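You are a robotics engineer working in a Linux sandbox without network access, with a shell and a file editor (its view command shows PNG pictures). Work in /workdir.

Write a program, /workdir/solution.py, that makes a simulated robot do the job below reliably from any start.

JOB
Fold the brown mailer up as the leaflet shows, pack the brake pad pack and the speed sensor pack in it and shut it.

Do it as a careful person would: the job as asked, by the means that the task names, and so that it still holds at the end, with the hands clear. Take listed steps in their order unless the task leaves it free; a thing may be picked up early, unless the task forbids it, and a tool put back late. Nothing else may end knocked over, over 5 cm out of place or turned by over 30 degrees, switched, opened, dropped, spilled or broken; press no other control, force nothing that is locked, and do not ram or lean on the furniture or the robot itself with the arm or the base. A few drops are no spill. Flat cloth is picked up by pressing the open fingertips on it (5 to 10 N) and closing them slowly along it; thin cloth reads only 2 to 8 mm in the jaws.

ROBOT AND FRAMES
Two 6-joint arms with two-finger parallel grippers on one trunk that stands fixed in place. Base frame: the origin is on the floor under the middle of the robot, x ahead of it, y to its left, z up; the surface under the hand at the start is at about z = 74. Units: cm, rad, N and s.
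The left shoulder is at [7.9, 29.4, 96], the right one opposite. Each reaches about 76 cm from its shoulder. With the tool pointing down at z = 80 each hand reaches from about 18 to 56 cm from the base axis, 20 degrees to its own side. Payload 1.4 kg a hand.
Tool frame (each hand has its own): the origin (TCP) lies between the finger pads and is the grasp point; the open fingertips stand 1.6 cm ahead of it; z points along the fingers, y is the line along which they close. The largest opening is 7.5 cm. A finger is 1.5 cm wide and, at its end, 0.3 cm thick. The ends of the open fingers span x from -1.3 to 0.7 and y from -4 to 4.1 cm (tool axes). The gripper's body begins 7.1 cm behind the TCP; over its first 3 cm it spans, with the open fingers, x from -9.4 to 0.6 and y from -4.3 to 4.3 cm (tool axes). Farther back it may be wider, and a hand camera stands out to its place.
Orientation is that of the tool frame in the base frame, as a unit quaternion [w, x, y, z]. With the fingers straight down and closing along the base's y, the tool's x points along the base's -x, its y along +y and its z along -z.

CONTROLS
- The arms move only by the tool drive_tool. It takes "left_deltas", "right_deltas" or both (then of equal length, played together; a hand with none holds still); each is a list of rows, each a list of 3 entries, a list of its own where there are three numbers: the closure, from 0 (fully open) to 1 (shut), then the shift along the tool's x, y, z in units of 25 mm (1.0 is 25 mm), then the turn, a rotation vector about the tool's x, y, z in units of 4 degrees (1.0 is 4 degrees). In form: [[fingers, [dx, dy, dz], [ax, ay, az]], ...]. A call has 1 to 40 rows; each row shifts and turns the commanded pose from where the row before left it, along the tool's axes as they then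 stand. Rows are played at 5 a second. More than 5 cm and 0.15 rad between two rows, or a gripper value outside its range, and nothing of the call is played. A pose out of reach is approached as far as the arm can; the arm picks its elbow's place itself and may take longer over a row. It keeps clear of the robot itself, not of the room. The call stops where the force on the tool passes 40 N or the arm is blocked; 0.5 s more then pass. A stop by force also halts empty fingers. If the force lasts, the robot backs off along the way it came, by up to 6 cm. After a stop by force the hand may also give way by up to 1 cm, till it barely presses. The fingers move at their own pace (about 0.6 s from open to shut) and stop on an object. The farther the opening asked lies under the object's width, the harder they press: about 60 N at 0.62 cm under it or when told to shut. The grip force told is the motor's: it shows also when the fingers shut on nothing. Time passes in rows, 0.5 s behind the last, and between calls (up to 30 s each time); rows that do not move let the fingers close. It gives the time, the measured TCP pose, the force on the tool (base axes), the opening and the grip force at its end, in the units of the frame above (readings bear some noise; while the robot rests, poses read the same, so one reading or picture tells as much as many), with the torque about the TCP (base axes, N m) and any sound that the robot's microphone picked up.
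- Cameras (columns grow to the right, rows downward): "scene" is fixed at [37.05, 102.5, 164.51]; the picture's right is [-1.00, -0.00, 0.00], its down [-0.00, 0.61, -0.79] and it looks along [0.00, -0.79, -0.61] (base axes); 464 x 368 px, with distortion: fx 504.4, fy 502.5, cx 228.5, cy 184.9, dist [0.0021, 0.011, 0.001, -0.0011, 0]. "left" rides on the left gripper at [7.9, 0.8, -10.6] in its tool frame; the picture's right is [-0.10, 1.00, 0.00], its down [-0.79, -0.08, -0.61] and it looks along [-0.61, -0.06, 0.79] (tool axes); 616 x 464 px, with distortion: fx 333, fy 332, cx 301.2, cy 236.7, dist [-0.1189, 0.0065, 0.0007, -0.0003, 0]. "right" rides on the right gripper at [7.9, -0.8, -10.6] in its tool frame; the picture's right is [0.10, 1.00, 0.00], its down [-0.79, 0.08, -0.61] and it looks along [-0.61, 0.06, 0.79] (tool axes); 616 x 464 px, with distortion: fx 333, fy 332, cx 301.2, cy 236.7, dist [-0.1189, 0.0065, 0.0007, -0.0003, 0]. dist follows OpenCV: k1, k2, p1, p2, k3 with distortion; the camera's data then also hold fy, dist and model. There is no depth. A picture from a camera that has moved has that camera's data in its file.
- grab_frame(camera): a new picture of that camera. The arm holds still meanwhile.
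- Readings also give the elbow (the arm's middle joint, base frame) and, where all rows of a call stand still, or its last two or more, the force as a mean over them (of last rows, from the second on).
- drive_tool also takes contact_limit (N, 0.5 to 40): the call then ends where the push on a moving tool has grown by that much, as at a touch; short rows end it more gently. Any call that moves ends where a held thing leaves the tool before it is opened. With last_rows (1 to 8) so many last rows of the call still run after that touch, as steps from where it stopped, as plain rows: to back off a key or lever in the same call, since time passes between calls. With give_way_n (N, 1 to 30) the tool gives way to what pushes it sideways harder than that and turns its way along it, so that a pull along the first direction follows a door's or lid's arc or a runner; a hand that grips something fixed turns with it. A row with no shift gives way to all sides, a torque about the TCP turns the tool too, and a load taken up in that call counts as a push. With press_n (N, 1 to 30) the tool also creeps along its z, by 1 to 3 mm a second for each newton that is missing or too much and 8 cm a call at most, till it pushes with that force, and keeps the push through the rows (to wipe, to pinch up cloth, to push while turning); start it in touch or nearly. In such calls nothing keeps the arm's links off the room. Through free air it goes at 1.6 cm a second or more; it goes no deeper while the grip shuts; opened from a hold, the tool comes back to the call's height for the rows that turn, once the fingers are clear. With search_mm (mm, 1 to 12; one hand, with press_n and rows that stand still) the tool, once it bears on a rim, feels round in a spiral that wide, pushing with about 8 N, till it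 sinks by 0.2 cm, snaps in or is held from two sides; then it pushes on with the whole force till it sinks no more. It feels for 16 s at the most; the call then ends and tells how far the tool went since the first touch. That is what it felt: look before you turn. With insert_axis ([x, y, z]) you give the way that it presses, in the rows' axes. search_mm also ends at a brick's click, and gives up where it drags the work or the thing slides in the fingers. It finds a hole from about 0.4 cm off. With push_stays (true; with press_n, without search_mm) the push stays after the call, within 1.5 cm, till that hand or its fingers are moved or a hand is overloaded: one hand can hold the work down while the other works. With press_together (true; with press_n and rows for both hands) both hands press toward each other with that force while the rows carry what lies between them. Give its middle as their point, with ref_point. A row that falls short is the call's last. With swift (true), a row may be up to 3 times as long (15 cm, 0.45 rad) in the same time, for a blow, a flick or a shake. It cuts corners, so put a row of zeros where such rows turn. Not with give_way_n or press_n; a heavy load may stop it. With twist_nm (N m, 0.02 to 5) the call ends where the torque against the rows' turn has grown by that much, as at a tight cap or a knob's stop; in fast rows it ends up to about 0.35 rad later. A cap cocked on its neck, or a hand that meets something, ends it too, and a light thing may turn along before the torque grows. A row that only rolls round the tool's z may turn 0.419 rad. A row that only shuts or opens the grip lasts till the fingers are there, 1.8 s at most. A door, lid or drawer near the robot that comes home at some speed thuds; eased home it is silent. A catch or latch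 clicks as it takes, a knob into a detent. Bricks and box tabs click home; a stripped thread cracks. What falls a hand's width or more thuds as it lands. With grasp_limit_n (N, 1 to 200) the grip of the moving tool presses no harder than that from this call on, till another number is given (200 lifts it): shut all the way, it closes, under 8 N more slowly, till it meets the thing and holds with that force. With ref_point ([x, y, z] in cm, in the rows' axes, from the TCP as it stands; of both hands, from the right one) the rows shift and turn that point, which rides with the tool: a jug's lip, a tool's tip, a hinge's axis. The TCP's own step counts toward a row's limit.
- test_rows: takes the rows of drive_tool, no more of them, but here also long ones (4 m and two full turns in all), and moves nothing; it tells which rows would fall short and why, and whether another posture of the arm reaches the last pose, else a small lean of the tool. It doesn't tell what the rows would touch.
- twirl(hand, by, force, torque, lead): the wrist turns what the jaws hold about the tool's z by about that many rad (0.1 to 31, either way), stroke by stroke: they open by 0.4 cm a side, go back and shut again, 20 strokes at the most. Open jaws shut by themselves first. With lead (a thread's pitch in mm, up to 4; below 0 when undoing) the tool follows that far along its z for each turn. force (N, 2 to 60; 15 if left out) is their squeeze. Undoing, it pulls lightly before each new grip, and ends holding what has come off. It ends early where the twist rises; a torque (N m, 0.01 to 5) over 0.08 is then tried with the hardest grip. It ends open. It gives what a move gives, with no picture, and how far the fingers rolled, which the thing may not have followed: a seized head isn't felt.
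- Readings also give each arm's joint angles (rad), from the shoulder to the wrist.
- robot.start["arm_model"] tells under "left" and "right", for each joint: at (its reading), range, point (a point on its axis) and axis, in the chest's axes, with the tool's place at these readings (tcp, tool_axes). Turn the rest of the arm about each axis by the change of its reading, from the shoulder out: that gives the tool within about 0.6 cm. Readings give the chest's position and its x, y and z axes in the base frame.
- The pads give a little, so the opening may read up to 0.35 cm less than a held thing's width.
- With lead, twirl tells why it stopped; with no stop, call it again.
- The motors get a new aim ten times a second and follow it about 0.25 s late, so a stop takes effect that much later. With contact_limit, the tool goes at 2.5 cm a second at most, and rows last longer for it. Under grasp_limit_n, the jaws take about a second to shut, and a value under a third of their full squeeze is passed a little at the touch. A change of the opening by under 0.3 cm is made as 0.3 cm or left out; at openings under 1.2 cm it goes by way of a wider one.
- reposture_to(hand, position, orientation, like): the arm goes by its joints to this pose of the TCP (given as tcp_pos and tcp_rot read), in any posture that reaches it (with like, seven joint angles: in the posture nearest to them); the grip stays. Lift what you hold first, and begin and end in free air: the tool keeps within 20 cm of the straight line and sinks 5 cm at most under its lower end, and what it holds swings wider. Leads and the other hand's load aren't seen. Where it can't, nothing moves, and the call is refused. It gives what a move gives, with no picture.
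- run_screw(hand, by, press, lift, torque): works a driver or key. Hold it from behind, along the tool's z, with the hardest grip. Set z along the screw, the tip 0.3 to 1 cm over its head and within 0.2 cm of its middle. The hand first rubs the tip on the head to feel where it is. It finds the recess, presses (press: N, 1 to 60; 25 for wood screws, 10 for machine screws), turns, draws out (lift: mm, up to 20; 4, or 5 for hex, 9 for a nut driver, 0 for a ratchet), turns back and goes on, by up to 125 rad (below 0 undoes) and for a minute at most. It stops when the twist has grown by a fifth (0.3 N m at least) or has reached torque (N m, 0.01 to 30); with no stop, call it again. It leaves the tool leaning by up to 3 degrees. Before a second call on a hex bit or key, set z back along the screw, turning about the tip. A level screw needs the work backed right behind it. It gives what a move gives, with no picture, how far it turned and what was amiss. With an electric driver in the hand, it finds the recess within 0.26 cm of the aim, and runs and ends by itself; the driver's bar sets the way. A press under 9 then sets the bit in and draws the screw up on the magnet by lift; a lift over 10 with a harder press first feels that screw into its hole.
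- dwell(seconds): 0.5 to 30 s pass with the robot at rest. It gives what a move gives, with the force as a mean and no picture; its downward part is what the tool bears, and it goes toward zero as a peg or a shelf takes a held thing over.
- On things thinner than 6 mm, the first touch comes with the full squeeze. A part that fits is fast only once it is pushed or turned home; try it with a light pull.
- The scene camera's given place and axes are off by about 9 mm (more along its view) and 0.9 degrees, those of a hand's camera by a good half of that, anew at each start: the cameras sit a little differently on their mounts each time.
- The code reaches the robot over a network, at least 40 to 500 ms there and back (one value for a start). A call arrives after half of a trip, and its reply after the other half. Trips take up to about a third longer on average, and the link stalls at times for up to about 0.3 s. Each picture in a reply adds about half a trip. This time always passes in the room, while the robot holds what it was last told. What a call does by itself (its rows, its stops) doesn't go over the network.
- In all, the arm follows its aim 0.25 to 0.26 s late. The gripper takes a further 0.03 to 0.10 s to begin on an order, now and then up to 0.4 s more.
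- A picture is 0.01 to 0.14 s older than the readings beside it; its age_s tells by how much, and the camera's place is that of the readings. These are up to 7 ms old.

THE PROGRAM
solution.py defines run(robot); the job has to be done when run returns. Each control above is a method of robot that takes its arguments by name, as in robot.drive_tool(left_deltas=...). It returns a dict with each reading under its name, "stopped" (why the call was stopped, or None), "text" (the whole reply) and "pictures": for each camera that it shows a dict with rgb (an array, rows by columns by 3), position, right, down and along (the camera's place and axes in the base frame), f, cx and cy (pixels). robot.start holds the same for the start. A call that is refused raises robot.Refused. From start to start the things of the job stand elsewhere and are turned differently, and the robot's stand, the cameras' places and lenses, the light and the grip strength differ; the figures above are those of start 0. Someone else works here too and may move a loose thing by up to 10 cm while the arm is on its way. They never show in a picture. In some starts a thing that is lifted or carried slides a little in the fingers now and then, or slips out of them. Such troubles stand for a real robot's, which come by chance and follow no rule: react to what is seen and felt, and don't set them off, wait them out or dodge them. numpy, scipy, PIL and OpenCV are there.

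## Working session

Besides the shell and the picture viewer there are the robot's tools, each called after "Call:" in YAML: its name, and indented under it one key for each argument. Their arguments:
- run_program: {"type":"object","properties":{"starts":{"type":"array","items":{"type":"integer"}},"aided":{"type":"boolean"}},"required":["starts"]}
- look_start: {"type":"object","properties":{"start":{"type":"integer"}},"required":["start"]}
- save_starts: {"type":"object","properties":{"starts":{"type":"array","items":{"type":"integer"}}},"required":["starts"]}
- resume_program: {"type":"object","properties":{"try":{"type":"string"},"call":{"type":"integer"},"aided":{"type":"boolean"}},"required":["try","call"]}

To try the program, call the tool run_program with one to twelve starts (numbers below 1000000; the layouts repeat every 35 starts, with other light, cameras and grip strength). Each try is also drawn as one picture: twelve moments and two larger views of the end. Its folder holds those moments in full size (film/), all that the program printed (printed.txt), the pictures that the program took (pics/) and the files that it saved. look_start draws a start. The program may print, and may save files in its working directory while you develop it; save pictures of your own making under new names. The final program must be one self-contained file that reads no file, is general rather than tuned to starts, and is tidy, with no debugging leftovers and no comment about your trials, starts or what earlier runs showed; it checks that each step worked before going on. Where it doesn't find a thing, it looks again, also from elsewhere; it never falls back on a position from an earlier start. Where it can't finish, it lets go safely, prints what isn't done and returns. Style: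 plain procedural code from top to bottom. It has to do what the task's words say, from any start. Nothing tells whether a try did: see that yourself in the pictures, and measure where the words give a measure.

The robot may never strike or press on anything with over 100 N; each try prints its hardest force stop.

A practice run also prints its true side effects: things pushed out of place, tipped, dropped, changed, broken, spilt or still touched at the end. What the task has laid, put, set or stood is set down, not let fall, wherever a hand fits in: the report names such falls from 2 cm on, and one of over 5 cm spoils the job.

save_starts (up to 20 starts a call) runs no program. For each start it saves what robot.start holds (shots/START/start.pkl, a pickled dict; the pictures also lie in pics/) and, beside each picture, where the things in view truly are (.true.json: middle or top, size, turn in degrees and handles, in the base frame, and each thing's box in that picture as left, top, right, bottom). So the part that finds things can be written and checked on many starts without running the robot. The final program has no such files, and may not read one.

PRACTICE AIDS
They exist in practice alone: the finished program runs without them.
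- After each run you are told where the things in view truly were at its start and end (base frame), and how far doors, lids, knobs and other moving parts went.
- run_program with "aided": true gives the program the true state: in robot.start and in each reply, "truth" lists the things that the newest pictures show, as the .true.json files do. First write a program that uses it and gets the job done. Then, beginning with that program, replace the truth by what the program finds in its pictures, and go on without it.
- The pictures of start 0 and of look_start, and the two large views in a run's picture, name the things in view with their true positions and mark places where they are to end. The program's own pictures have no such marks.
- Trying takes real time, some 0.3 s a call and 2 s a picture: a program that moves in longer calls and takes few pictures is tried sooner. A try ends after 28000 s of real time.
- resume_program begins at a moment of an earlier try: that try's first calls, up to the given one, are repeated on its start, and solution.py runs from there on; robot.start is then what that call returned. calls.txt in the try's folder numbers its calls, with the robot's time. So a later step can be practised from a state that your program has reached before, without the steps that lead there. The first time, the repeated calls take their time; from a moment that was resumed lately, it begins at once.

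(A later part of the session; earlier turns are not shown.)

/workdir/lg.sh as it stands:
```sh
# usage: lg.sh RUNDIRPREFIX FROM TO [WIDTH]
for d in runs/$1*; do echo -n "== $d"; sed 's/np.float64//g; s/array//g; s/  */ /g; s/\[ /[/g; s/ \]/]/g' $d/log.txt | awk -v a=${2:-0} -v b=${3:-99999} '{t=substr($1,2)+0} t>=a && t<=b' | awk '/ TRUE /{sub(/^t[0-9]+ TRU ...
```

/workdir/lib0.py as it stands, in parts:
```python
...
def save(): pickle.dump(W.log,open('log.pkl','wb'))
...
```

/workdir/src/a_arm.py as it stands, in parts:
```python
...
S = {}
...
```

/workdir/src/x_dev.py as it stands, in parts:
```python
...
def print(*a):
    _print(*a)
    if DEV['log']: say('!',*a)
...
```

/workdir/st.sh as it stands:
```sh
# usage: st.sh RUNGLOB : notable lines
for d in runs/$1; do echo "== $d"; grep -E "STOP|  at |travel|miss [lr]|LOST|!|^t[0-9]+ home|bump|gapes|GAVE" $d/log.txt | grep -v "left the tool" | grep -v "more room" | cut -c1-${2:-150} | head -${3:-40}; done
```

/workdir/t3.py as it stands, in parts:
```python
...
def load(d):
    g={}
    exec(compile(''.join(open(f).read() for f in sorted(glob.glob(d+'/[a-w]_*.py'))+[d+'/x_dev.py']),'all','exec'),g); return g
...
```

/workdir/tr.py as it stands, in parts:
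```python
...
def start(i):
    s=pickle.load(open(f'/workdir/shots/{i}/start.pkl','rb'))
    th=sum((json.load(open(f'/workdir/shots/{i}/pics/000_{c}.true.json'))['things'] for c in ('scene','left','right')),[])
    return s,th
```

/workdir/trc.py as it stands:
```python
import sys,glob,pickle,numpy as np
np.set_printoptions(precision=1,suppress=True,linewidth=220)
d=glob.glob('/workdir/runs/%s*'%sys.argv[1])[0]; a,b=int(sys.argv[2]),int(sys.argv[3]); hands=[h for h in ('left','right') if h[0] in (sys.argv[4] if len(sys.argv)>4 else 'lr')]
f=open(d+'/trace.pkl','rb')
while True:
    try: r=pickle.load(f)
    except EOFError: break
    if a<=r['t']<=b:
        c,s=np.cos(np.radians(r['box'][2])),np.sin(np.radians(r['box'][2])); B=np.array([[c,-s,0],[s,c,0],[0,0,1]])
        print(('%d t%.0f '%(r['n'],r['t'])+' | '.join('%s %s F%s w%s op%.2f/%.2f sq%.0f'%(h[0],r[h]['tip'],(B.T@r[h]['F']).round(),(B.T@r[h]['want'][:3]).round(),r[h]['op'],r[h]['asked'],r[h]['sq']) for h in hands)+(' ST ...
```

```bash
cd /workdir; sh st.sh "153_*" 200 14; cat runs/153_start43/log.txt | cut -c1-260; cat src/h_find.py | sed -n 60,151p
```

```text
== runs/153_start35
t1332 gapes []
t1462 gapes [-3.   1.5]
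== runs/153_start36
t1056 miss l 1.58 [ 21.   4.  25.   5. -24.   8.] [-46.  29.  72.  56.  22. -51.]
t1220 gapes []
t1341 gapes [-1.7  1. ]
== runs/153_start37
t900 STOP row 10 (left hand): the force on the tool passed its limit at 40 N (the reading 
t900   at left [41.1  8.1 74.8] [-8.4  0.2  0.8] q [-0.7  0.6  2.3 -0.3  0.5  0.5] F [-1.5  0.   2. ] want [ 0.  -1.5 -4. ] adings are from after the stop); the commanded pose is now the measured one
t900 ! lock a side wall: the left hand was held up
t1249 gapes []
t1354 gapes [11.6 11.6]
t1422 gapes [-2.8 -1.5]
== runs/153_start38
t12 miss l 1.43 [-32.  29.  -7.   0. -25. -20.] [-1. -6. 84. 80.  1.  1.]
t136 miss l 1.50 [ 23.  46.  23. -76.  12. -34.] [-64.   3. 142.  -5.  24. -70.]
t186 miss r 1.67 [ 11. -41. -22.  15.  -1.  -6.] [   4.    2.  157.  -13.   41. -106.]
t261 STOP row 23 (left hand): the force on the tool passed its limit at 40 N (the reading 
t261   at left [40.5  3.7 74.8] [3.1 8.6 0.8] q [-0.4  0.9  1.7  0.5 -0.5  0.8] F [ 2.  -1.3 -1.4] want [  0.   0. -20.] adings are from after the stop); the commanded pose is now the measured one
t271 miss l 1.45 [ 31.  11.  47. -39. -41. -15.] [17. -5. 89. 85.  2.  1.]
t1017 miss l 1.47 [  8. -15.  47.   2. -16.  12.] [-45.  31.  69.  58.  23. -55.]
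t1189 gapes []
t1198 miss r 1.87 [   0. -103.  171.  -37.  -17.   -2.] [43. 55. 23. 82.  3. 51.]
t1268 gapes []
t1278 miss r 1.49 [ -6.  42. -21.   1.   8.  -4.] [44. 48. 32. 81.  2. 51.]
t1394 gapes [0.5 0.3]
t1479 gapes [-3.4  2.9]
== runs/153_start39
t670 home [ 43.   -6.  -85.6] 0.7076121738978794
t1098 miss l 1.31 [ 14. -11. -11. -14.  -5.  11.] [  4.  38. 152. -66. -40.  43.]
t1569 gapes []
t1726 gapes [5.  3.6]
t1820 gapes [-2.9 -5. ]
== runs/153_start40
t1263 gapes []
t1373 gapes [-2.1 -2.9]
== runs/153_start41
t1096 miss l 1.44 [  3. -10.  49. -10. -13.   5.] [-46.  30.  70.  57.  23. -49.]
t1262 gapes []
t1380 gapes [-1.5 -2.5]
== runs/153_start42
t432 miss l 1.31 [ 19.  28.   9. -36. -16. -26.] [11. -6. 91. 85.  1.  1.]
t555 miss l 1.33 [-1. -8. 34.  1.  2. -2.] [-61.  31. 103.  21.  14.  97.]
t1447 gapes []
t1596 gapes [-3.2 -1.1]
== runs/153_start43
t5 STOP row 6 (right hand): the force on the tool passed its limit at 40 N (the reading 
t5   at right [ 36.8 -43.1  92.6] [-163.2  -43.1   18.6] q [-0.3  0.4  1.5  1.2  0.   0.6] F [-1.8  1.3 -0.4] want [0. 0. 0.] adings are from after the stop); the commanded pose is now the measured on
t6 GAVE UP the right arm was stopped on its way
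t6 ! GAVE UP the right arm was stopped on its way
== runs/153_start44
t232 STOP row 23 (right hand): the force on the tool passed its limit at 40 N (the readin 
t232   at right [39.   0.8 74.9] [-3.2  8.7  0.9] q [ 0.5  0.9  1.7  0.4  0.4 -0.9] F [1.  0.2 1.2] want [  0.   0. -20.] eadings are from after the stop); the commanded pose is now the measured one
t280 miss l 1.43 [ -7. -10.  47.  -4. -18.  20.] [ -8.  55.  60.  72. -24. -22.]
t1655 GAVE UP could not lock a side wall
t1655 ! GAVE UP could not lock a side wall
== runs/153_start45
t333 STOP row 23 (left hand): the force on the tool passed its limit at 40 N (the reading 
t333   at left [40.9  1.2 74.8] [3.4 7.8 0.8] q [-0.4  0.9  1.5  0.6 -0.5  0.8] F [0.4 0.8 1.4] want [  0.   0. -20.] adings are from after the stop); the commanded pose is now the measured one
t344 miss l 1.35 [ 51.  28.  19. -31. -56. -42.] [14. -6. 91. 85.  3.  2.]
t1317 gapes []
t1440 gapes [5.7 5. ]
t1513 gapes [-3.  -4.9]
== runs/153_start46
t1175 gapes []
t1289 gapes [1.5 1.5]
t1364 gapes [-3.2 -3. ]
t5 STOP row 6 (right hand): the force on the tool passed its limit at 40 N (the reading 
t5   at right [ 36.8 -43.1  92.6] [-163.2  -43.1   18.6] q [-0.3  0.4  1.5  1.2  0.   0.6] F [-1.8  1.3 -0.4] want [0. 0. 0.] adings are from after the stop); the commanded pose is now the measured one
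t6 GAVE UP the right arm was stopped on its way
t6 ! GAVE UP the right arm was stopped on its way
t31   TRUE end [ 48.6   2.2 -58.2] 
    light, yellow, red, _, seen = from_above(views)
    blank = np.min([gap for _, gap in gaps_to_card(to_mailer(GRID), FLAT)], 0) < 2.5
    plain = (light > -0.5) & (seen > 0.5) & (np.hypot(yellow, red) < 0.09)
    S["inside"] = -distance_out(hull_of(largest(opened(plain | blank & (yellow > 0.2), 5))))
    foreign = opened(~blank & (yellow > 0.12) & (yellow > red), 2)
    count, labels = cv2.connectedComponents(grown(foreign, 13).astype(np.uint8))
    things = [hull_of(foreign & (labels == k)) for k in range(1, count) if foreign[labels == k].sum() > 40]
    S["apart"] = distance_out(np.any(things + [0 * blank], 0)) - 4


def sight_pack(name, view, floor=TABLE, held=False):
    """A pack's pose from the outline of its colour in a view, with by how many cm that misses. One that is held may hang askew."""
    pixels = np.argwhere(view["paints"][name])[:, ::-1]
    if len(pixels) < 40:
        return {"miss": 99}
    places = on_level(view, pixels, floor + 1.5)
    near = (np.linalg.norm(places - view["p"], axis=1) < 90) & ((S["inside"][cell(places)] > -12) | held)
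    near &= near.any() and np.linalg.norm(places - np.median(places[near], 0), axis=1) < 9
    if near.sum() < 40:
        return {"miss": 99}
    ways, pixels = np.array([np.cos(np.arange(24) * np.pi / 12), np.sin(np.arange(24) * np.pi / 12)]), pixels[near]
    extent, middle = (pixels @ ways).max(0) - 0.4, places[near].mean(0)
    pixel, sights = np.linalg.norm(middle - view["p"]) / view["f"], []
    # Where a wall of the mailer ends the outline, the pack may go on behind it.
    rays = rays_through(view, pixels[(pixels @ ways).argmax(0)] + ways.T * 0.6 / pixel) @ view["R"].T
    cut = np.abs(view["p"][2] + rays[:, 2] * first_hits(view["p"], rays, *placed(S["box"], S["folds"]))[1] - floor - 6) < 2

    def misses(x, size):
        corners = (np.array(list(np.ndindex(2, 2, 2))) - [0.5, 0.5, 0]) * size @ turn("yz", x[[4, 3]]).T + x[:3]
        beyond = ((project(view, corners) @ ways).max(0) - extent) * pixel
        return np.r_[np.where(cut & (beyond > 0), 0.15, 1) * beyond, (x[2] - floor) * (0.4 if held else 2), x[4] * (0.005 if held else 1)]

    for size in (PACKS[name], PACKS[name][[0, 2, 1]]):
        for yaw in (0, 60, 120):
            best = least_squares(misses, [*middle[:2], floor, yaw, 0], x_scale=[1, 1, 1, 15, 15], max_nfev=15, args=(size,))
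            sights.append({"at": best.x[:3], "yaw": best.x[3], "size": size, "miss": np.sqrt(np.mean(best.fun ** 2)) + pixel + 0.1 * (size[2] > 2)})
    return min(sights, key=lambda sight: sight["miss"])


def note_pack(name, views):
    """Notes where a pack lies, if one of some views shows it well; else it counts as lost."""
    sight = min([sight_pack(name, view) for view in views], key=lambda sight: sight["miss"])
    S["packs"].pop(name, None)
    if sight["miss"] < 0.8:
        S["packs"][name] = sight
    return name in S["packs"]


def patches(name, view):
    """The places on the table's level where a view shows a small patch of a pack's colour."""
    count, labels = cv2.connectedComponents(grown(view["paints"][name], 7).astype(np.uint8))
    spreads = [on_level(view, np.argwhere(view["paints"][name] & (labels == k))[:, ::-1], TABLE + 1) for k in range(1, count)]
    return [places.mean(0) for places in sorted(spreads, key=len, reverse=True) if len(places) > 10 and places.std(0).max() < 4.5]


def seek_pack(name, views):
    """Finds a pack in some views, or by a close look at the patches of its colour in them and in the scene picture."""
    if note_pack(name, views):
        return True
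    withdraw()
    tried = []
    for place in [place for view in [scene_view()] + views for place in patches(name, view)]:
        if len(tried) < 5 and S["inside"][cell(place)] > -15 and all(np.linalg.norm(place - other) > 7 for other in tried):
            way = [stop(to_mailer(place), opening=JAW)]
            plan = best_plan(way, overlooks(way[0]["tip"]))
            if plan:
                tried.append(place)
                travel(plan["hand"], in_room(plan, way)[0])
                if note_pack(name, [look(plan["hand"])]):
                    return True
    return False


SWEEPS = ((-0.8, -0.05, 0.7), (-0.45, 0.3, 1.0, 1.7))


def survey():
    """Finds the blank, the table and the packs, and with the blank as a gauge the arms' errors."""
    views, unknown = [], S["spread"]
    for headings in SWEEPS:
        views += look_round(headings)
        S["box"], match = find_blank(views)
        S["spread"] = unknown
        if match > 0.35 and track(views, stir=2.5):
            for hand in HANDS:
                fit_fingers(hand, [view for view in views if view["hand"] == hand])
            views = [developed(view) for view in views]
            map_table(views)
            if all([seek_pack(name, views) for name in PACKS]):
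                return
        S["box"] = np.array([200.0, 0, 0])
    raise Hitch("could not find the mailer and both packs")
```

View /workdir/runs/153_start43/film.png

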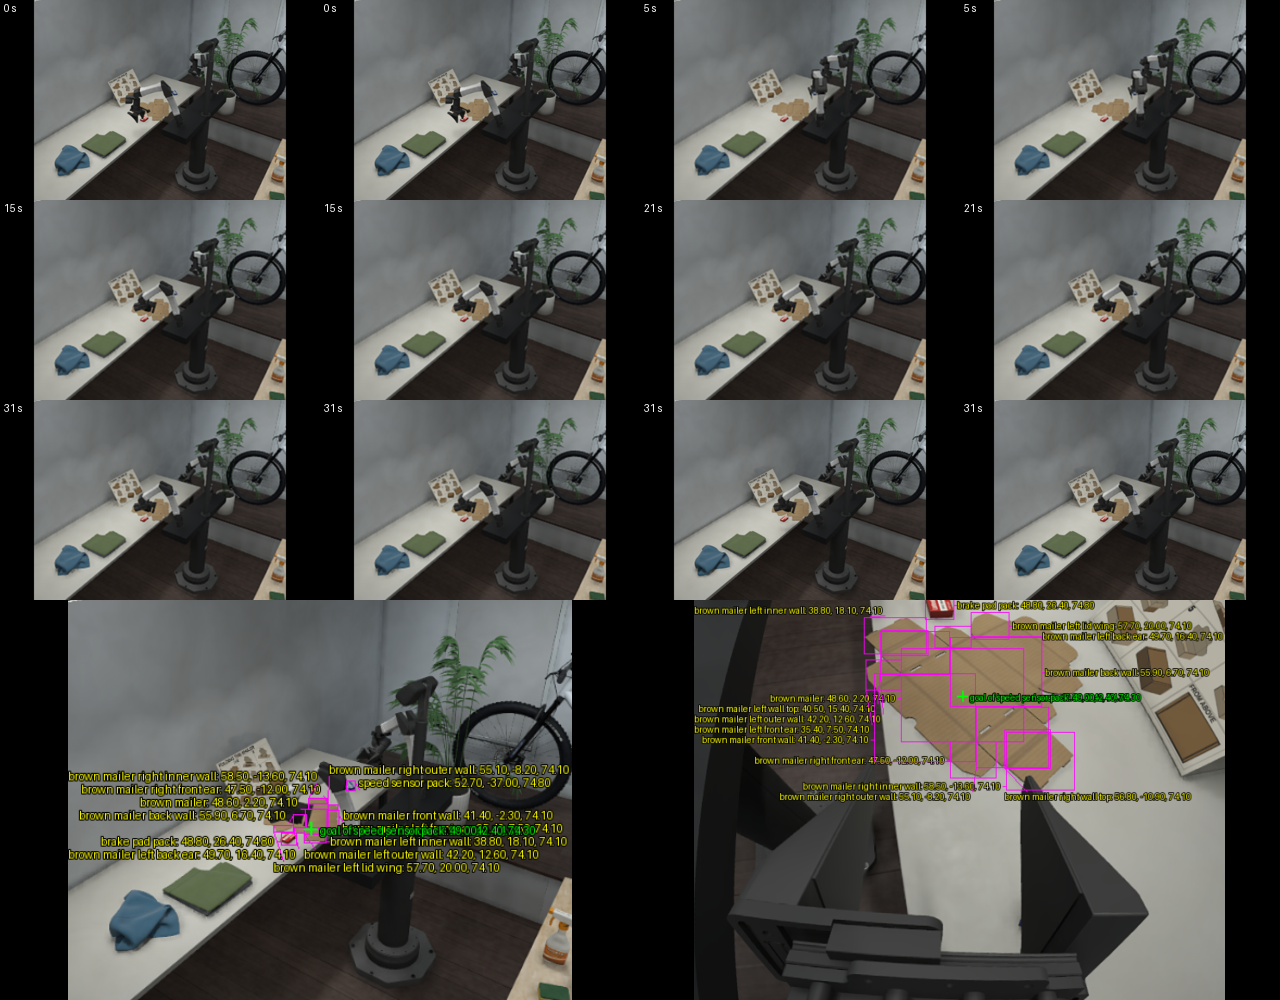

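```bash
cd /workdir && sed -n 1,60p src/h_find.py; cat runs/153_start43/calls.txt | cut -c1-200; ls runs/153_start43/pics; python3 - <<'EOF'
import pickle,numpy as np
np.set_printoptions(precision=2,suppress=True,linewidth=200)
f=open('/workdir/runs/153_start43/trace.pkl','rb')
while True:
    try: r=pickle.load(f)
    except EOFError: break
    print(r['n'],r['t'],r['right']['q'],r['right']['aim'],r['right']['F'],r['stopped'])
EOF
```

```text
# ---------------------------------------------------------------- finding things

def from_above(views):
    """Maps of the table's plane: light, yellow, red, card, and whether it was seen."""
    total = np.zeros((5,) + GRID.shape[:2])
    for view in views:
        uv, rays = project(view, GRID), GRID - view["p"]
        ahead = rays @ view["R"][:, 2] > 0.55 * np.linalg.norm(rays, axis=-1)
        weight = ahead * (sample(view["clear"], uv) > 0.99) * (40 / np.linalg.norm(rays, axis=-1)) ** 6
        total += weight * np.array([sample(view[layer], uv) for layer in ("light", "yellow", "red", "card")] + [1 + 0 * weight])
    return total / (total[4] + 1e-9)


def look_round(headings):
    """Views from high up; each hand turns outward through some headings for as long as it sees the table go on.

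    An arm that has leaves close by on its outer side swings no farther out from then on.
    """
    def high(hand, heading, pitch):
        swing = min(heading, heading if heading > 0.9 else 0.25, S[hand]["outmost"])
        return posture_stop(hand, [swing, -0.2 * pitch, 1.68 - 0.6 * pitch, 1.46 - 0.2 * pitch, pitch * np.sin(heading - swing), heading - swing])

    for hand in sorted(HANDS, key=lambda hand: SIDE[hand] * pose_of(hand)[0][1]):
        travel(hand, high(hand, headings[0], 0))
    views = []
    for hand in HANDS:
        for k, heading in enumerate(headings):
            ahead = ([6, 30] + np.outer(range(25, 50), [np.cos(0.85 * heading), np.sin(0.85 * heading)])) * [1, SIDE[hand]]
            light, _, _, _, seen = from_above(views)
            if k and np.mean(((light > -0.9) * seen)[cell(ahead)]) < 0.25 or heading > S[hand]["outmost"] + 1.5:
                break
            for pitch in (0.36, 0) if k % 2 else (0, 0.36):
                travel(hand, high(hand, heading, pitch))
                views.append(look(hand))
                leaves = (views[-1]["red"] < -0.18) & (views[-1]["yellow"] > 0.15)
                if leaves[:, ::-SIDE[hand]][:, :200].mean() > 0.012:
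                    S[hand]["outmost"] = min(heading, S[hand]["outmost"])
    return [developed(view) for view in views]


def find_blank(views):
    """The pose at which the flat blank's shape covers the most card, and how well it matches there."""
    _, _, _, card, seen = from_above(views)
    votes, found = (np.clip(4 * card - 2, -1, 1) * seen).astype(np.float32), []
    for heading in range(-180, 180, 4):
        shape = np.zeros((260, 260), np.float32)
        for panel in PANELS.values():
            corners = panel["corners"] @ turn("z", heading)[:2, :2].T
            cv2.fillPoly(shape, [(4 * corners[:, ::-1] + 130).astype(np.int32)], 1)
        shape = cv2.resize(shape, (65, 65), interpolation=cv2.INTER_AREA)
        match = cv2.filter2D(votes, -1, shape, borderType=cv2.BORDER_CONSTANT) / shape.sum()
        found.append((match.max(), *GRID.reshape(-1, 3)[match.argmax(), :2], heading))
    return np.array(max(found)[1:]), max(found)[0]


def map_table(views):
    """Notes how far each place is inside the table's edge, and how far from things that are no part of the job."""
    light, yellow, red, _, seen = from_above(views)
1 3.4 s drive_tool
2 5.1 s drive_tool
3 6.5 s drive_tool
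4 7.3 s drive_tool
5 8.5 s drive_tool
6 9.4 s drive_tool
7 14.6 s drive_tool
8 20.6 s drive_tool
9 31.2 s dwell
10 31.2 s grab_frame
11 31.3 s grab_frame
000_left.json
000_left.png
000_right.json
000_right.png
000_scene.json
000_scene.png
014_left.json
014_left.png
015_right.json
015_right.png
1 3.4 [-0.64  0.43  1.41  1.28 -0.    0.62] [-0.64  0.43  1.41  1.28 -0.    0.62] [0.5 0.2 0.5] None
2 5.1 [-0.34  0.37  1.52  1.23  0.02  0.6 ] [ 0.81 -0.03  1.69  1.49  0.02 -0.02] [-1.8  1.3 -0.4] stopped in row 6 (right hand): the force on the tool passed its limit at 40 N (the readings are from after the stop); the commanded pose is now the measured one
3 6.5 [-0.65  0.44  1.4   1.29 -0.03  0.62] [-0.65  0.45  1.39  1.25 -0.03  0.65] [-8.9  8.4 -3.1] None
4 7.3 [-0.65  0.44  1.39  1.31 -0.04  0.61] [-0.65  0.44  1.39  1.3  -0.03  0.6 ] [-7.9  7.  -3.5] None
5 8.5 [-0.65  0.44  1.39  1.31 -0.04  0.61] [-0.65  0.44  1.39  1.3  -0.03  0.6 ] [-7.5  5.7 -3.7] None
6 9.4 [-0.64  0.47  1.26  1.52 -0.03  0.61] [-0.64  0.47  1.21  1.49 -0.01  0.64] [-12.6   9.2  -9.2] None
7 14.6 [-0.64  0.48  1.25  1.55 -0.03  0.61] [-0.64  0.47  1.21  1.49 -0.01  0.64] [-11.9   8.   -9.7] None
8 20.6 [-0.45  0.35  1.85  1.28  1.03 -1.14] [-0.44  0.33  1.86  1.26  1.05 -1.12] [ 5.7 -8.1  0.3] None
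```

Call:
save_starts:
  starts: [43]

```text
shots/43: start.pkl, pics/000_scene.true.json, pics/000_right.true.json, pics/000_left.true.json
```

```bash
cd /workdir && python3 - <<'EOF'
from PIL import Image
import pickle,glob,numpy as np
ims=[Image.open(f).convert('RGB') for f in ['runs/153_start43/pics/000_scene.png','runs/153_start43/pics/000_right.png','runs/153_start43/film/'+sorted(__import__('os').listdir('runs/153_start43/film'))[2],'runs/153_start43/pics/015_right.png']]
W=Image.new('RGB',(1400,1060))
for k,i in enumerate(ims): W.paste(i.resize((700,530)),(700*(k%2),530*(k//2)))
W.save('v/a.png')
np.set_printoptions(precision=2,suppress=True,linewidth=200)
for n in sorted(int(d.split('/')[-1]) for d in glob.glob('shots/*')):
    s=pickle.load(open('shots/%d/start.pkl'%n,'rb'))
    print(n,'L',np.array(s['left_tcp_pos']).round().tolist(),round(-s['left_joint angles'][0],2),'R',np.array(s['right_tcp_pos']).round().tolist(),round(s['right_joint angles'][0],2),end=' | ' if n%2==0 else '\n')
EOF
```

```text
0 L [34.0, 21.0, 97.0] -0.29 R [32.0, -8.0, 95.0] 0.62 | 1 L [27.0, 5.0, 100.0] -0.78 R [33.0, -23.0, 99.0] 0.24
2 L [32.0, 10.0, 95.0] -0.58 R [36.0, -17.0, 95.0] 0.37 | 3 L [27.0, 45.0, 99.0] 0.52 R [31.0, -13.0, 95.0] 0.53
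4 L [31.0, 34.0, 95.0] 0.15 R [29.0, -39.0, 98.0] -0.3 | 5 L [32.0, 8.0, 95.0] -0.61 R [35.0, -17.0, 95.0] 0.35
6 L [29.0, 41.0, 95.0] 0.38 R [27.0, -58.0, 95.0] -0.84 | 7 L [28.0, -1.0, 95.0] -0.88 R [26.0, -34.0, 95.0] -0.18
8 L [27.0, 46.0, 99.0] 0.57 R [35.0, -17.0, 95.0] 0.35 | 9 L [30.0, 15.0, 100.0] -0.48 R [32.0, -8.0, 95.0] 0.61
10 L [26.0, 9.0, 100.0] -0.7 R [29.0, -56.0, 95.0] -0.75 | 11 L [29.0, 42.0, 100.0] 0.41 R [38.0, -32.0, 95.0] -0.04
12 L [35.0, 49.0, 95.0] 0.52 R [30.0, -55.0, 95.0] -0.72 | 13 L [32.0, 37.0, 98.0] 0.22 R [27.0, 4.0, 95.0] 0.94
14 L [35.0, 19.0, 95.0] -0.32 R [27.0, -5.0, 98.0] 0.79 | 15 L [31.0, 35.0, 95.0] 0.16 R [33.0, -34.0, 102.0] -0.13
16 L [35.0, 50.0, 95.0] 0.55 R [34.0, -20.0, 95.0] 0.29 | 17 L [26.0, 47.0, 99.0] 0.59 R [36.0, -16.0, 95.0] 0.38
18 L [31.0, 24.0, 101.0] -0.19 R [32.0, -8.0, 95.0] 0.62 | 19 L [35.0, 19.0, 95.0] -0.31 R [31.0, -11.0, 95.0] 0.56
20 L [29.0, 17.0, 99.0] -0.45 R [27.0, -5.0, 99.0] 0.79 | 21 L [30.0, 15.0, 102.0] -0.49 R [26.0, -47.0, 98.0] -0.61
22 L [27.0, -2.0, 95.0] -0.89 R [27.0, -29.0, 101.0] 0.04 | 23 L [31.0, 34.0, 95.0] 0.15 R [19.0, -63.0, 95.0] -1.09
24 L [31.0, 12.0, 95.0] -0.54 R [27.0, -46.0, 102.0] -0.57 | 25 L [38.0, 30.0, 95.0] -0.02 R [26.0, -5.0, 95.0] 0.77
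26 L [32.0, 41.0, 99.0] 0.34 R [27.0, 1.0, 95.0] 0.88 | 27 L [31.0, 34.0, 95.0] 0.15 R [16.0, -55.0, 99.0] -1.05
28 L [31.0, 54.0, 95.0] 0.69 R [32.0, -11.0, 98.0] 0.57 | 29 L [21.0, 51.0, 98.0] 0.81 R [27.0, -3.0, 95.0] 0.81
30 L [36.0, 17.0, 95.0] -0.36 R [32.0, -54.0, 95.0] -0.67 | 31 L [26.0, 47.0, 99.0] 0.6 R [31.0, -13.0, 95.0] 0.52
32 L [33.0, 9.0, 95.0] -0.6 R [35.0, -19.0, 95.0] 0.33 | 33 L [28.0, 38.0, 95.0] 0.3 R [28.0, 0.0, 95.0] 0.86
34 L [26.0, 7.0, 100.0] -0.75 R [34.0, -20.0, 95.0] 0.3 | 43 L [33.0, 52.0, 95.0] 0.61 R [32.0, -53.0, 95.0] -0.64
```

View /workdir/v/a.png

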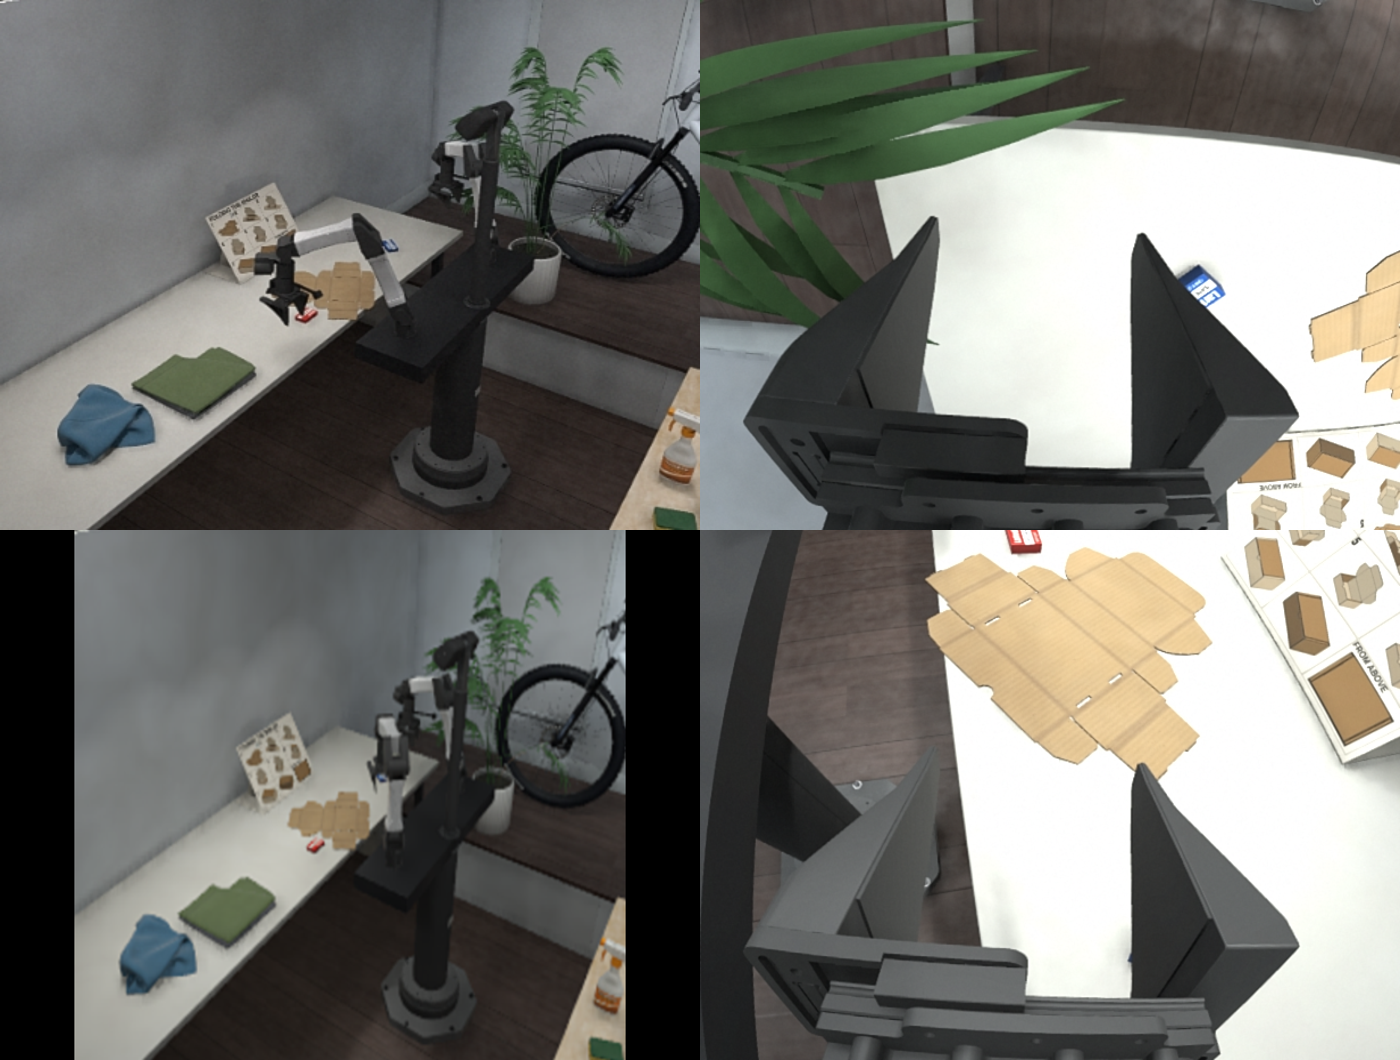

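```bash
cd /workdir && sh lg.sh 153_start44 240 1100 200 | cut -c1-190 | grep -v "^t[0-9]* plan" | head -70; python3 - <<'EOF'
import glob,pickle
for d in sorted(glob.glob('/workdir/runs/1[2-5]*_start*')):
    f=sorted(glob.glob(d+'/state_*.pkl'))
    if f:
        try: S=pickle.load(open(f[0],'rb'))
        except Exception as e: continue
        if min(S['left'].get('outmost',2),S['right'].get('outmost',2))<2: print(d[14:],int(d.split('start')[1])%35,S['left']['outmost'],S['right']['outmost'],end=' | ')
EOF
```

```text
== runs/153_start44
t273 obs137 lr 0.94 [39.8 10.1 152.7] err[-0.3 0.3 -0.2] front=64/62 base=0/0  M137
t280 miss l 1.43 [-7. -10. 47. -4. -18. 20.] [-8. 55. 60. 72. -24. -22.]
t280 obs140 lr 0.94 [39.9 10. 152.8] err[-0.2 0.3 -0.1] 
t301 obs156 lr 0.92 [40.8 2.8 235.2] err[-0.4 0.5 0.]  M156
t314 obs160 lr 0.93 [40.7 2.8 235.1] err[-0.5 0.4 0.] 
t332 obs172 lr 0.92 [41.8 -0.8 269.7] err[-0.4 0.3 -0.1]  M172
t340 obs175 lr 0.93 [41.9 -0.9 269.7] err[-0.4 0.3 -0.2] 
t354 obs180 l 0.84 [41.9 -1. 269.8] err[-0.3 0.1 -0.] 
t396 obs211 lr 0.86 [44.8 -0.2 259.6] err[-0.2 0.3 -0.2] fe-=-6/-1 fe+=-7/-1  M211
t396 DONE fold_front_and_back front=80 back=59 fe+=-7 fe-=-6 M211
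t406 obs214 lr 0.92 [44.8 -0.2 259.8] err[-0.2 0.2 0.1] fe-=-6/-1 fe+=-6/-1 
t428 obs230 lr 0.90 [41.2 0. 270.5] err[-0.3 0.3 -0.2] fe-=-6/-1 fe+=-6/-1  M230
t437 obs233 lr 0.91 [41.2 0.1 270.7] err[-0.3 0.3 0.] fe-=-6/-1 fe+=-5/-1 
t452 obs242 r 0.88 [40.6 0.3 270.9] err[-0.1 0.6 -0.2] fe-=-6/-1 
t468 obs246 r 0.86 [39.9 -0.1 270.3] err[-0.6 0.2 0.1] fe-=-6/-1 fe+=-4/-1 be+=83/82  M246
t474 obs248 r 0.83 [40.1 -0.1 270.8] err[-0.5 0.3 0.8] fe-=-6/-1 fe+=-4/-1 
t489 obs252 r 0.86 [40.2 -0.2 270.4] err[-0.4 0.2 0.3] fe-=-6/-1 fe+=96/95  M252
t510 obs258 lr 0.94 [40. -0.1 270.8] err[-0.4 0.3 -0.3] fe-=-5/-1 
t525 obs267 l 0.91 [40.2 -0.3 270.8] err[-0.3 0.1 -0.] 
t541 obs271 l 0.91 [39.8 -0.1 270.8] err[-0.7 0.3 -0.3] fe-=-5/-1 be-=85/84  M271
t546 obs273 l 0.87 [39.9 -0.1 270.1] err[-0.5 0.3 -0.9] fe-=-5/-1 
t560 obs277 l 0.91 [39.8 -0.1 270.7] err[-0.6 0.3 -0.4] fe-=96/95  M277
t560 DONE fold_ears front=91 back=49 fe+=96 be+=82 fe-=96 be-=85 M277
t565 obs279 l 0.91 [40.1 -0.2 270.8] err[-0.4 0.2 -0.3] 
t591 obs293 l 0.92 [39.7 -1.1 269.2] err[-0.5 0.3 -0.1] outer-=45/43  M293
t612 obs299 lr 0.91 [39.9 -1.1 268.8] err[-0.3 0.2 -0.1] top-=1/4 
t625 obs308 r 0.93 [39.9 -1. 269.] err[-0.2 0.4 -0.1] top-=1/4 
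t649 obs321 r 0.92 [39.2 0.4 270.5] err[-0.5 0.2 -0.2] front=93/90 top-=1/4 outer+=43/40  M321
t666 obs327 lr 0.89 [39.3 0.4 270.6] err[-0.4 0.2 -0.4] top-=1/4 
t678 obs334 r 0.88 [39.5 0.5 271.7] err[-0.3 0.3 -0.6] top-=1/4 top+=1/6 
t706 STOP row 4 (right hand): the held thing left the tool 
t716 STOP row 3 (right hand): the held thing left the tool 
t721 STOP row 3 (right hand): the held thing left the tool 
t778 STOP row 9 (right hand): the held thing left the tool 
t821 obs418 lr 0.91 [38.9 1.2 269.5] err[-0.4 0.2 -0.2] top+=59/42 inner+=52/70 fe+=94/88  M418
t829 obs421 lr 0.86 [38.9 1.2 269.2] err[-0.4 0.2 -0.5] inner+=51/70 fe+=93/88 
t843 obs430 r 0.90 [38.8 1.5 269.9] err[-0.3 0.3 -0.6] top+=58/42 inner+=52/69 
t872 STOP row 5 (right hand): the held thing left the tool 
t975 obs500 lr 0.91 [38.6 2.3 268.2] err[-0.4 0.2 -0.1] top+=50/42 inner+=61/69  M500
t984 obs503 lr 0.96 [38.7 2.3 268.3] err[-0.4 0.2 -0.1] fe+=91/87 inner+=60/69 top+=50/42 
t1003 obs515 lr 0.91 [40.9 -0. 270.] err[-0.3 0.2 -0.2] top+=50/42 inner+=60/69 fe+=92/87  M515
t1009 obs518 lr 0.87 [40.9 -0. 269.8] err[-0.4 0.3 -0.3] inner+=59/69 
t1023 obs527 r 0.86 [41. 0.1 270.7] err[-0.3 0.3 -0.6] top+=51/42 inner+=59/69 
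t1058 STOP row 5 (right hand): the held thing left the tool 
t1064 STOP row 5 (right hand): the held thing left the tool 
t1094 STOP row 8 (right hand): the held thing left the tool 
129_start13 13 2.0 -0.8 | 134_start13 13 2.0 -0.8 | 136_start20 20 2.0 0.7 | 136_start21 21 2.0 0.7 | 136_start25 25 2.0 0.7 | 137_start25 25 2.0 0.7 | 138_start28 28 2.0 0.7 | 138_start29 29 2.0 0.7 | 138_start30 30 2.0 0.7 | 138_start31 31 2.0 0.7 | 138_start32 32 2.0 0.7 | 138_start33 33 2.0 -0.8 | 138_start34 34 2.0 0.7 | 144_start1026 11 2.0 0.7 | 144_start1027 12 2.0 0.7 | 144_start1029 14 2.0 0.7 | 144_start1031 16 2.0 0.7 | 144_start1032 17 2.0 0.7 | 144_start1033 18 2.0 0.7 | 147_start13 13 2.0 -0.8 | 147_start26 26 2.0 -0.8 | 147_start33 33 2.0 -0.8 | 148_start1026 11 2.0 0.7 | 149_start13 13 2.0 -0.8 | 151_start48 13 2.0 -0.8 | 151_start61 26 2.0 -0.8 | 151_start68 33 2.0 -0.8 | 152_start103 33 2.0 -0.8 | 152_start96 26 2.0 -0.8 | 153_start35 0 2.0 0.7 | 153_start36 1 2.0 0.7 | 153_start37 2 2.0 0.7 | 153_start40 5 2.0 0.7 | 153_start41 6 2.0 0.7 | 153_start44 9 2.0 0.7 | 153_start46 11 2.0 0.7 | 
```

```bash
cd /workdir && python3 trc.py 153_start44 678 745 lr | cut -c1-150; sh lg.sh 153_start46 540 720 170 | tail -12
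```

```text
335 t683 l [-9.3 3.3 2.3] F[2 4 6] w[0 0 -12] op0.22/0.00 sq57 | r [11.4 0.5 7.2] F[3 2 6] w[-2 -0 0] op7.02/7.20 sq0
336 t684 l [-9.4 3 2.1] F[1 1 13] w[0 0 -12] op0.22/0.00 sq57 | r [11.4 0.5 7.2] F[4 1 5] w[-2 -0 0] op7.02/7.20 sq0
337 t685 l [-9.4 2.9 2] F[-0 2 13] w[0 0 -12] op0.22/0.00 sq57 | r [9.5 0.4 6.4] F[6 -3 7] w[-1 -0 0] op7.02/7.00 sq0
338 t687 l [-9.4 2.9 2] F[-1 1 12] w[0 0 -12] op0.22/0.00 sq57 | r [8 0.9 6.1] F[8 -4 8] w[-2 -0 -0] op6.44/6.50 sq1
339 t688 l [-9.4 2.9 2.1] F[0 1 12] w[0 0 -12] op0.22/0.00 sq57 | r [7.9 1 6.1] F[4 1 7] w[-2 -0 -0] op6.44/6.50 sq2
340 t689 l [-9.4 3 2.1] F[-1 1 13] w[0 0 -12] op0.22/0.00 sq57 | r [7.9 1.1 6.1] F[4 3 5] w[-2 -0 -0] op6.44/6.50 sq1
341 t690 l [-9.4 3 2.1] F[-0 1 13] w[0 0 -12] op0.22/0.00 sq57 | r [7.9 0.5 5.8] F[3 3 4] w[-2 -0 -0] op6.44/6.50 sq1
342 t691 l [-9.5 3 2.1] F[-0 1 12] w[0 0 -12] op0.22/0.00 sq57 | r [7.5 1.1 6.1] F[5 -2 -4] w[-2 -0 -1] op5.80/5.80 sq1
343 t692 l [-9.5 3 2.1] F[0 1 12] w[0 0 -12] op0.22/0.00 sq57 | r [7.4 1.1 5.9] F[7 -6 7] w[-2 -0 -1] op5.80/5.80 sq1
344 t693 l [-9.4 2.9 2.1] F[-0 1 13] w[0 0 -12] op0.22/0.00 sq57 | r [7.3 0.8 5.4] F[1 -1 7] w[-2 -0 -1] op5.80/5.80 sq1
345 t694 l [-9.4 2.9 2] F[1 0 13] w[0 0 -12] op0.22/0.00 sq57 | r [7.3 0.7 5.2] F[-0 -0 7] w[-2 -0 -1] op5.80/5.80 sq1
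346 t694 l [-9.4 2.9 2] F[-0 0 13] w[0 0 -12] op0.22/0.00 sq57 | r [7.5 0.6 5.3] F[-2 5 -5] w[-2 -0 -1] op5.80/5.80 sq1
347 t696 l [-9.5 2.9 2] F[0 1 12] w[0 0 -12] op0.22/0.00 sq57 | r [7.2 0.7 5.1] F[5 -2 -3] w[-2 -0 -1] op5.15/5.10 sq1
348 t696 l [-9.5 2.9 2] F[-0 0 12] w[0 0 -12] op0.22/0.00 sq57 | r [7.2 0.7 5] F[5 -3 5] w[-2 -0 -1] op5.15/5.10 sq1
349 t697 l [-9.5 2.9 2] F[-1 0 13] w[0 0 -12] op0.22/0.00 sq58 | r [7.1 0.6 4.8] F[1 -3 7] w[-2 -0 -1] op5.15/5.10 sq1
350 t698 l [-9.5 2.9 2] F[-0 1 13] w[0 0 -12] op0.22/0.00 sq57 | r [7.2 0.7 4.6] F[2 -4 6] w[-2 -0 -1] op5.11/5.10 sq0
351 t699 l [-9.5 2.9 2] F[-1 -0 13] w[0 0 -12] op0.22/0.00 sq57 | r [7.3 0.7 4.4] F[1 -3 6] w[-2 -0 -1] op5.11/5.10 sq1
352 t701 l [-9.5 2.9 2] F[-0 1 12] w[0 0 -12] op0.22/0.00 sq57 | r [7.2 0.7 3.9] F[8 -7 5] w[-2 -0 -1] op4.10/4.30 sq2
353 t702 l [-9.5 2.9 2] F[-0 1 12] w[0 0 -12] op0.22/0.00 sq57 | r [7.1 0.7 3.7] F[7 -7 6] w[-2 -0 -1] op4.18/4.30 sq2
354 t702 l [-9.5 2.9 2] F[0 0 12] w[0 0 -12] op0.22/0.00 sq57 | r [7.1 0.7 3.6] F[1 -1 8] w[-2 -0 -1] op4.18/4.30 sq2
355 t703 l [-9.5 2.9 2] F[-1 1 11] w[0 0 -12] op0.22/0.00 sq57 | r [7.3 0.7 3.6] F[-1 -1 8] w[-2 -0 -1] op4.18/4.30 sq1
356 t704 l [-9.5 3 2.1] F[-1 0 13] w[0 0 -12] op0.22/0.00 sq58 | r [7.2 0.8 3.6] F[-0 -1 7] w[-2 -0 -1] op4.14/4.30 sq1
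357 t706 l [-9.5 3.3 2.3] F[-1 -1 0] w[0 0 -12] op0.22/0.00 sq57 | r [7.7 1 3] F[0 -0 0] w[-2 -0 -1] op3.17/3.30 sq2 STOP row 4 (right hand): the held
358 t707 l [-9.6 3 2.1] F[3 3 8] w[0 0 -12] op0.22/0.00 sq57 | r [7.7 0.9 3] F[1 -0 0] w[0 0 0] op3.17/3.30 sq1
359 t708 l [-9.7 3 2] F[0 1 10] w[0 0 -12] op0.22/0.00 sq56 | r [7.5 0.9 2.8] F[5 -0 6] w[-2 -0 -1] op3.17/3.30 sq2
360 t709 l [-9.7 3 2] F[-0 1 9] w[0 0 -12] op0.22/0.00 sq57 | r [7.5 0.7 2.5] F[5 -1 6] w[-2 -0 -1] op3.17/3.30 sq2
361 t710 l [-9.7 3 2] F[1 1 10] w[0 0 -12] op0.22/0.00 sq57 | r [7.3 0.5 2.4] F[5 -1 5] w[-2 -0 -1] op3.17/3.30 sq2
362 t711 l [-9.7 3 2] F[1 0 10] w[0 0 -12] op0.22/0.00 sq57 | r [7.4 0.5 2.4] F[-1 4 -4] w[-2 -0 -1] op3.17/3.30 sq1
363 t712 l [-9.7 3 2] F[0 1 10] w[0 0 -12] op0.22/0.00 sq58 | r [7.5 0.6 2.4] F[-4 4 -5] w[-2 -0 -1] op3.17/3.30 sq2
364 t713 l [-9.7 3 2] F[0 -0 10] w[0 0 -12] op0.22/0.00 sq57 | r [8 0.5 2.5] F[7 -4 1] w[-2 -0 0] op2.38/2.50 sq2
365 t715 l [-9.8 3 2] F[0 1 11] w[0 0 -12] op0.22/0.00 sq57 | r [8.3 0.5 2.7] F[-3 3 -8] w[-2 -0 2] op1.76/1.90 sq3
366 t716 l [-9.5 3.3 2.3] F[0 -0 0] w[0 0 -12] op0.22/0.00 sq57 | r [8.4 0.4 2.7] F[-0 -1 -1] w[-2 -0 3] op1.33/1.40 sq3 STOP row 3 (right hand): the 
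367 t718 l [-9.7 3 2] F[1 1 11] w[0 0 -12] op0.22/0.00 sq57 | r [8.6 0.4 2.8] F[-1 1 -1] w[0 0 0] op1.33/1.40 sq3
368 t719 l [-9.8 3 2] F[1 1 11] w[0 0 -12] op0.22/0.00 sq57 | r [8.4 0.5 3] F[-4 6 -8] w[-2 -0 3] op1.33/1.40 sq3
369 t721 l [-9.6 3.4 2.3] F[-0 -0 1] w[0 0 -12] op0.22/0.00 sq57 | r [8.6 0.4 2.9] F[-1 0 1] w[-2 -0 0] op0.90/1.00 sq12 STOP row 3 (right hand): the 
370 t723 l [-9.8 3.1 2.1] F[-0 -1 10] w[0 0 -12] op0.22/0.00 sq57 | r [8.7 0.5 3] F[1 -0 -2] w[0 0 0] op0.86/1.00 sq43
371 t724 l [-9.8 3.1 2.1] F[1 -0 12] w[0 0 -12] op0.22/0.00 sq57 | r [8.6 0.6 3] F[-2 1 -6] w[-2 -0 0] op0.86/1.00 sq43
372 t727 l [-9.9 3.1 2] F[1 0 11] w[0 0 -12] op0.22/0.00 sq57 | r [8.6 0.4 2.7] F[2 -8 25] w[-2 -0 -4] op0.86/1.00 sq43
373 t729 l [-9.9 3.1 2] F[0 1 11] w[0 0 -12] op0.22/0.00 sq56 | r [8.6 0.3 2.6] F[1 -9 28] w[-2 -0 -8] op0.86/1.00 sq43
374 t732 l [-9.9 3.1 2] F[-0 -0 12] w[0 0 -12] op0.22/0.00 sq57 | r [8.6 0.5 2.8] F[3 -8 18] w[-2 -0 0] op0.86/1.00 sq43
375 t734 l [-9.9 3 1.9] F[0 -1 12] w[0 0 -12] op0.22/0.00 sq57 | r [8.3 0.8 1.5] F[1 -1 5] w[-2 -0 0] op1.26/1.40 sq1
376 t736 l [-9.9 3 1.9] F[0 -1 10] w[0 0 -12] op0.22/0.00 sq57 | r [8.3 0.3 2.8] F[1 -1 -8] w[-2 -0 0] op1.26/1.40 sq1
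377 t738 l [-9.9 3 1.9] F[0 -0 11] w[0 0 -12] op0.22/0.00 sq58 | r [8.5 0.3 2.9] F[-7 7 -1] w[-2 -0 0] op0.86/0.50 sq40
378 t741 l [-9.9 3 2] F[1 -1 12] w[0 0 -12] op0.22/0.00 sq57 | r [8.6 0.2 0.5] F[-1 1 6] w[-2 -0 -4] op1.30/0.92 sq0
379 t743 l [-9.9 3.1 2] F[-0 -0 12] w[0 0 -12] op0.22/0.00 sq57 | r [8.5 0.2 0.5] F[-3 2 0] w[-2 -0 -8] op0.94/0.92 sq4
380 t745 l [-9.9 3.1 2] F[-1 -0 11] w[0 0 -12] op0.22/0.00 sq57 | r [8.5 0.4 0.7] F[-0 -1 -6] w[-2 -0 0] op0.94/0.92 sq4
t582 obs291 l 0.87 [41.8 -0.1 -92.8] err[-0.3 -0.2 -0.] fe-=94/92  M291
t582 DONE fold_ears front=88 back=51 fe+=95 be+=81 fe-=94 be-=88 M291
t582 plan left 1.00 [0. 0. 0.] tilt0 az0 | [6. 0. 0.] tilt90 az110
t586 obs293 l 0.91 [41.9 -0.1 -92.8] err[-0.2 -0.3 -0.] 
t611 obs306 l 0.91 [40.6 -1.9 -94.5] err[-0.2 -0.1 0.4] outer-=42/39  M306
t623 plan right 1.00 [0. 0. 0.] tilt0 az0 | [-6. 0. 0.] tilt90 az80
t631 obs312 lr 0.87 [40.7 -2. -94.9] err[-0.2 -0.2 0.2] top-=1/6 
t642 obs320 r 0.92 [40.7 -1.8 -94.6] err[0. -0. 0.] top-=1/5 
t662 obs330 r 0.86 [40.3 -0.2 -93.] err[-0.3 -0.1 0.1] top-=1/5 outer+=42/39 top+=0/5  M330
t674 plan right 0.94 [0. 0.5 0.] tilt40 az90 | [0. 0. 0.] tilt90 az-40
t679 obs336 lr 0.89 [40.4 -0.1 -92.5] err[-0.2 -0.1 0.2] top-=1/5 
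t693 obs345 r 0.82 [40.5 0.2 -92.] err[0.2 -0.1 0.3] top-=1/5 top+=1/5 
```

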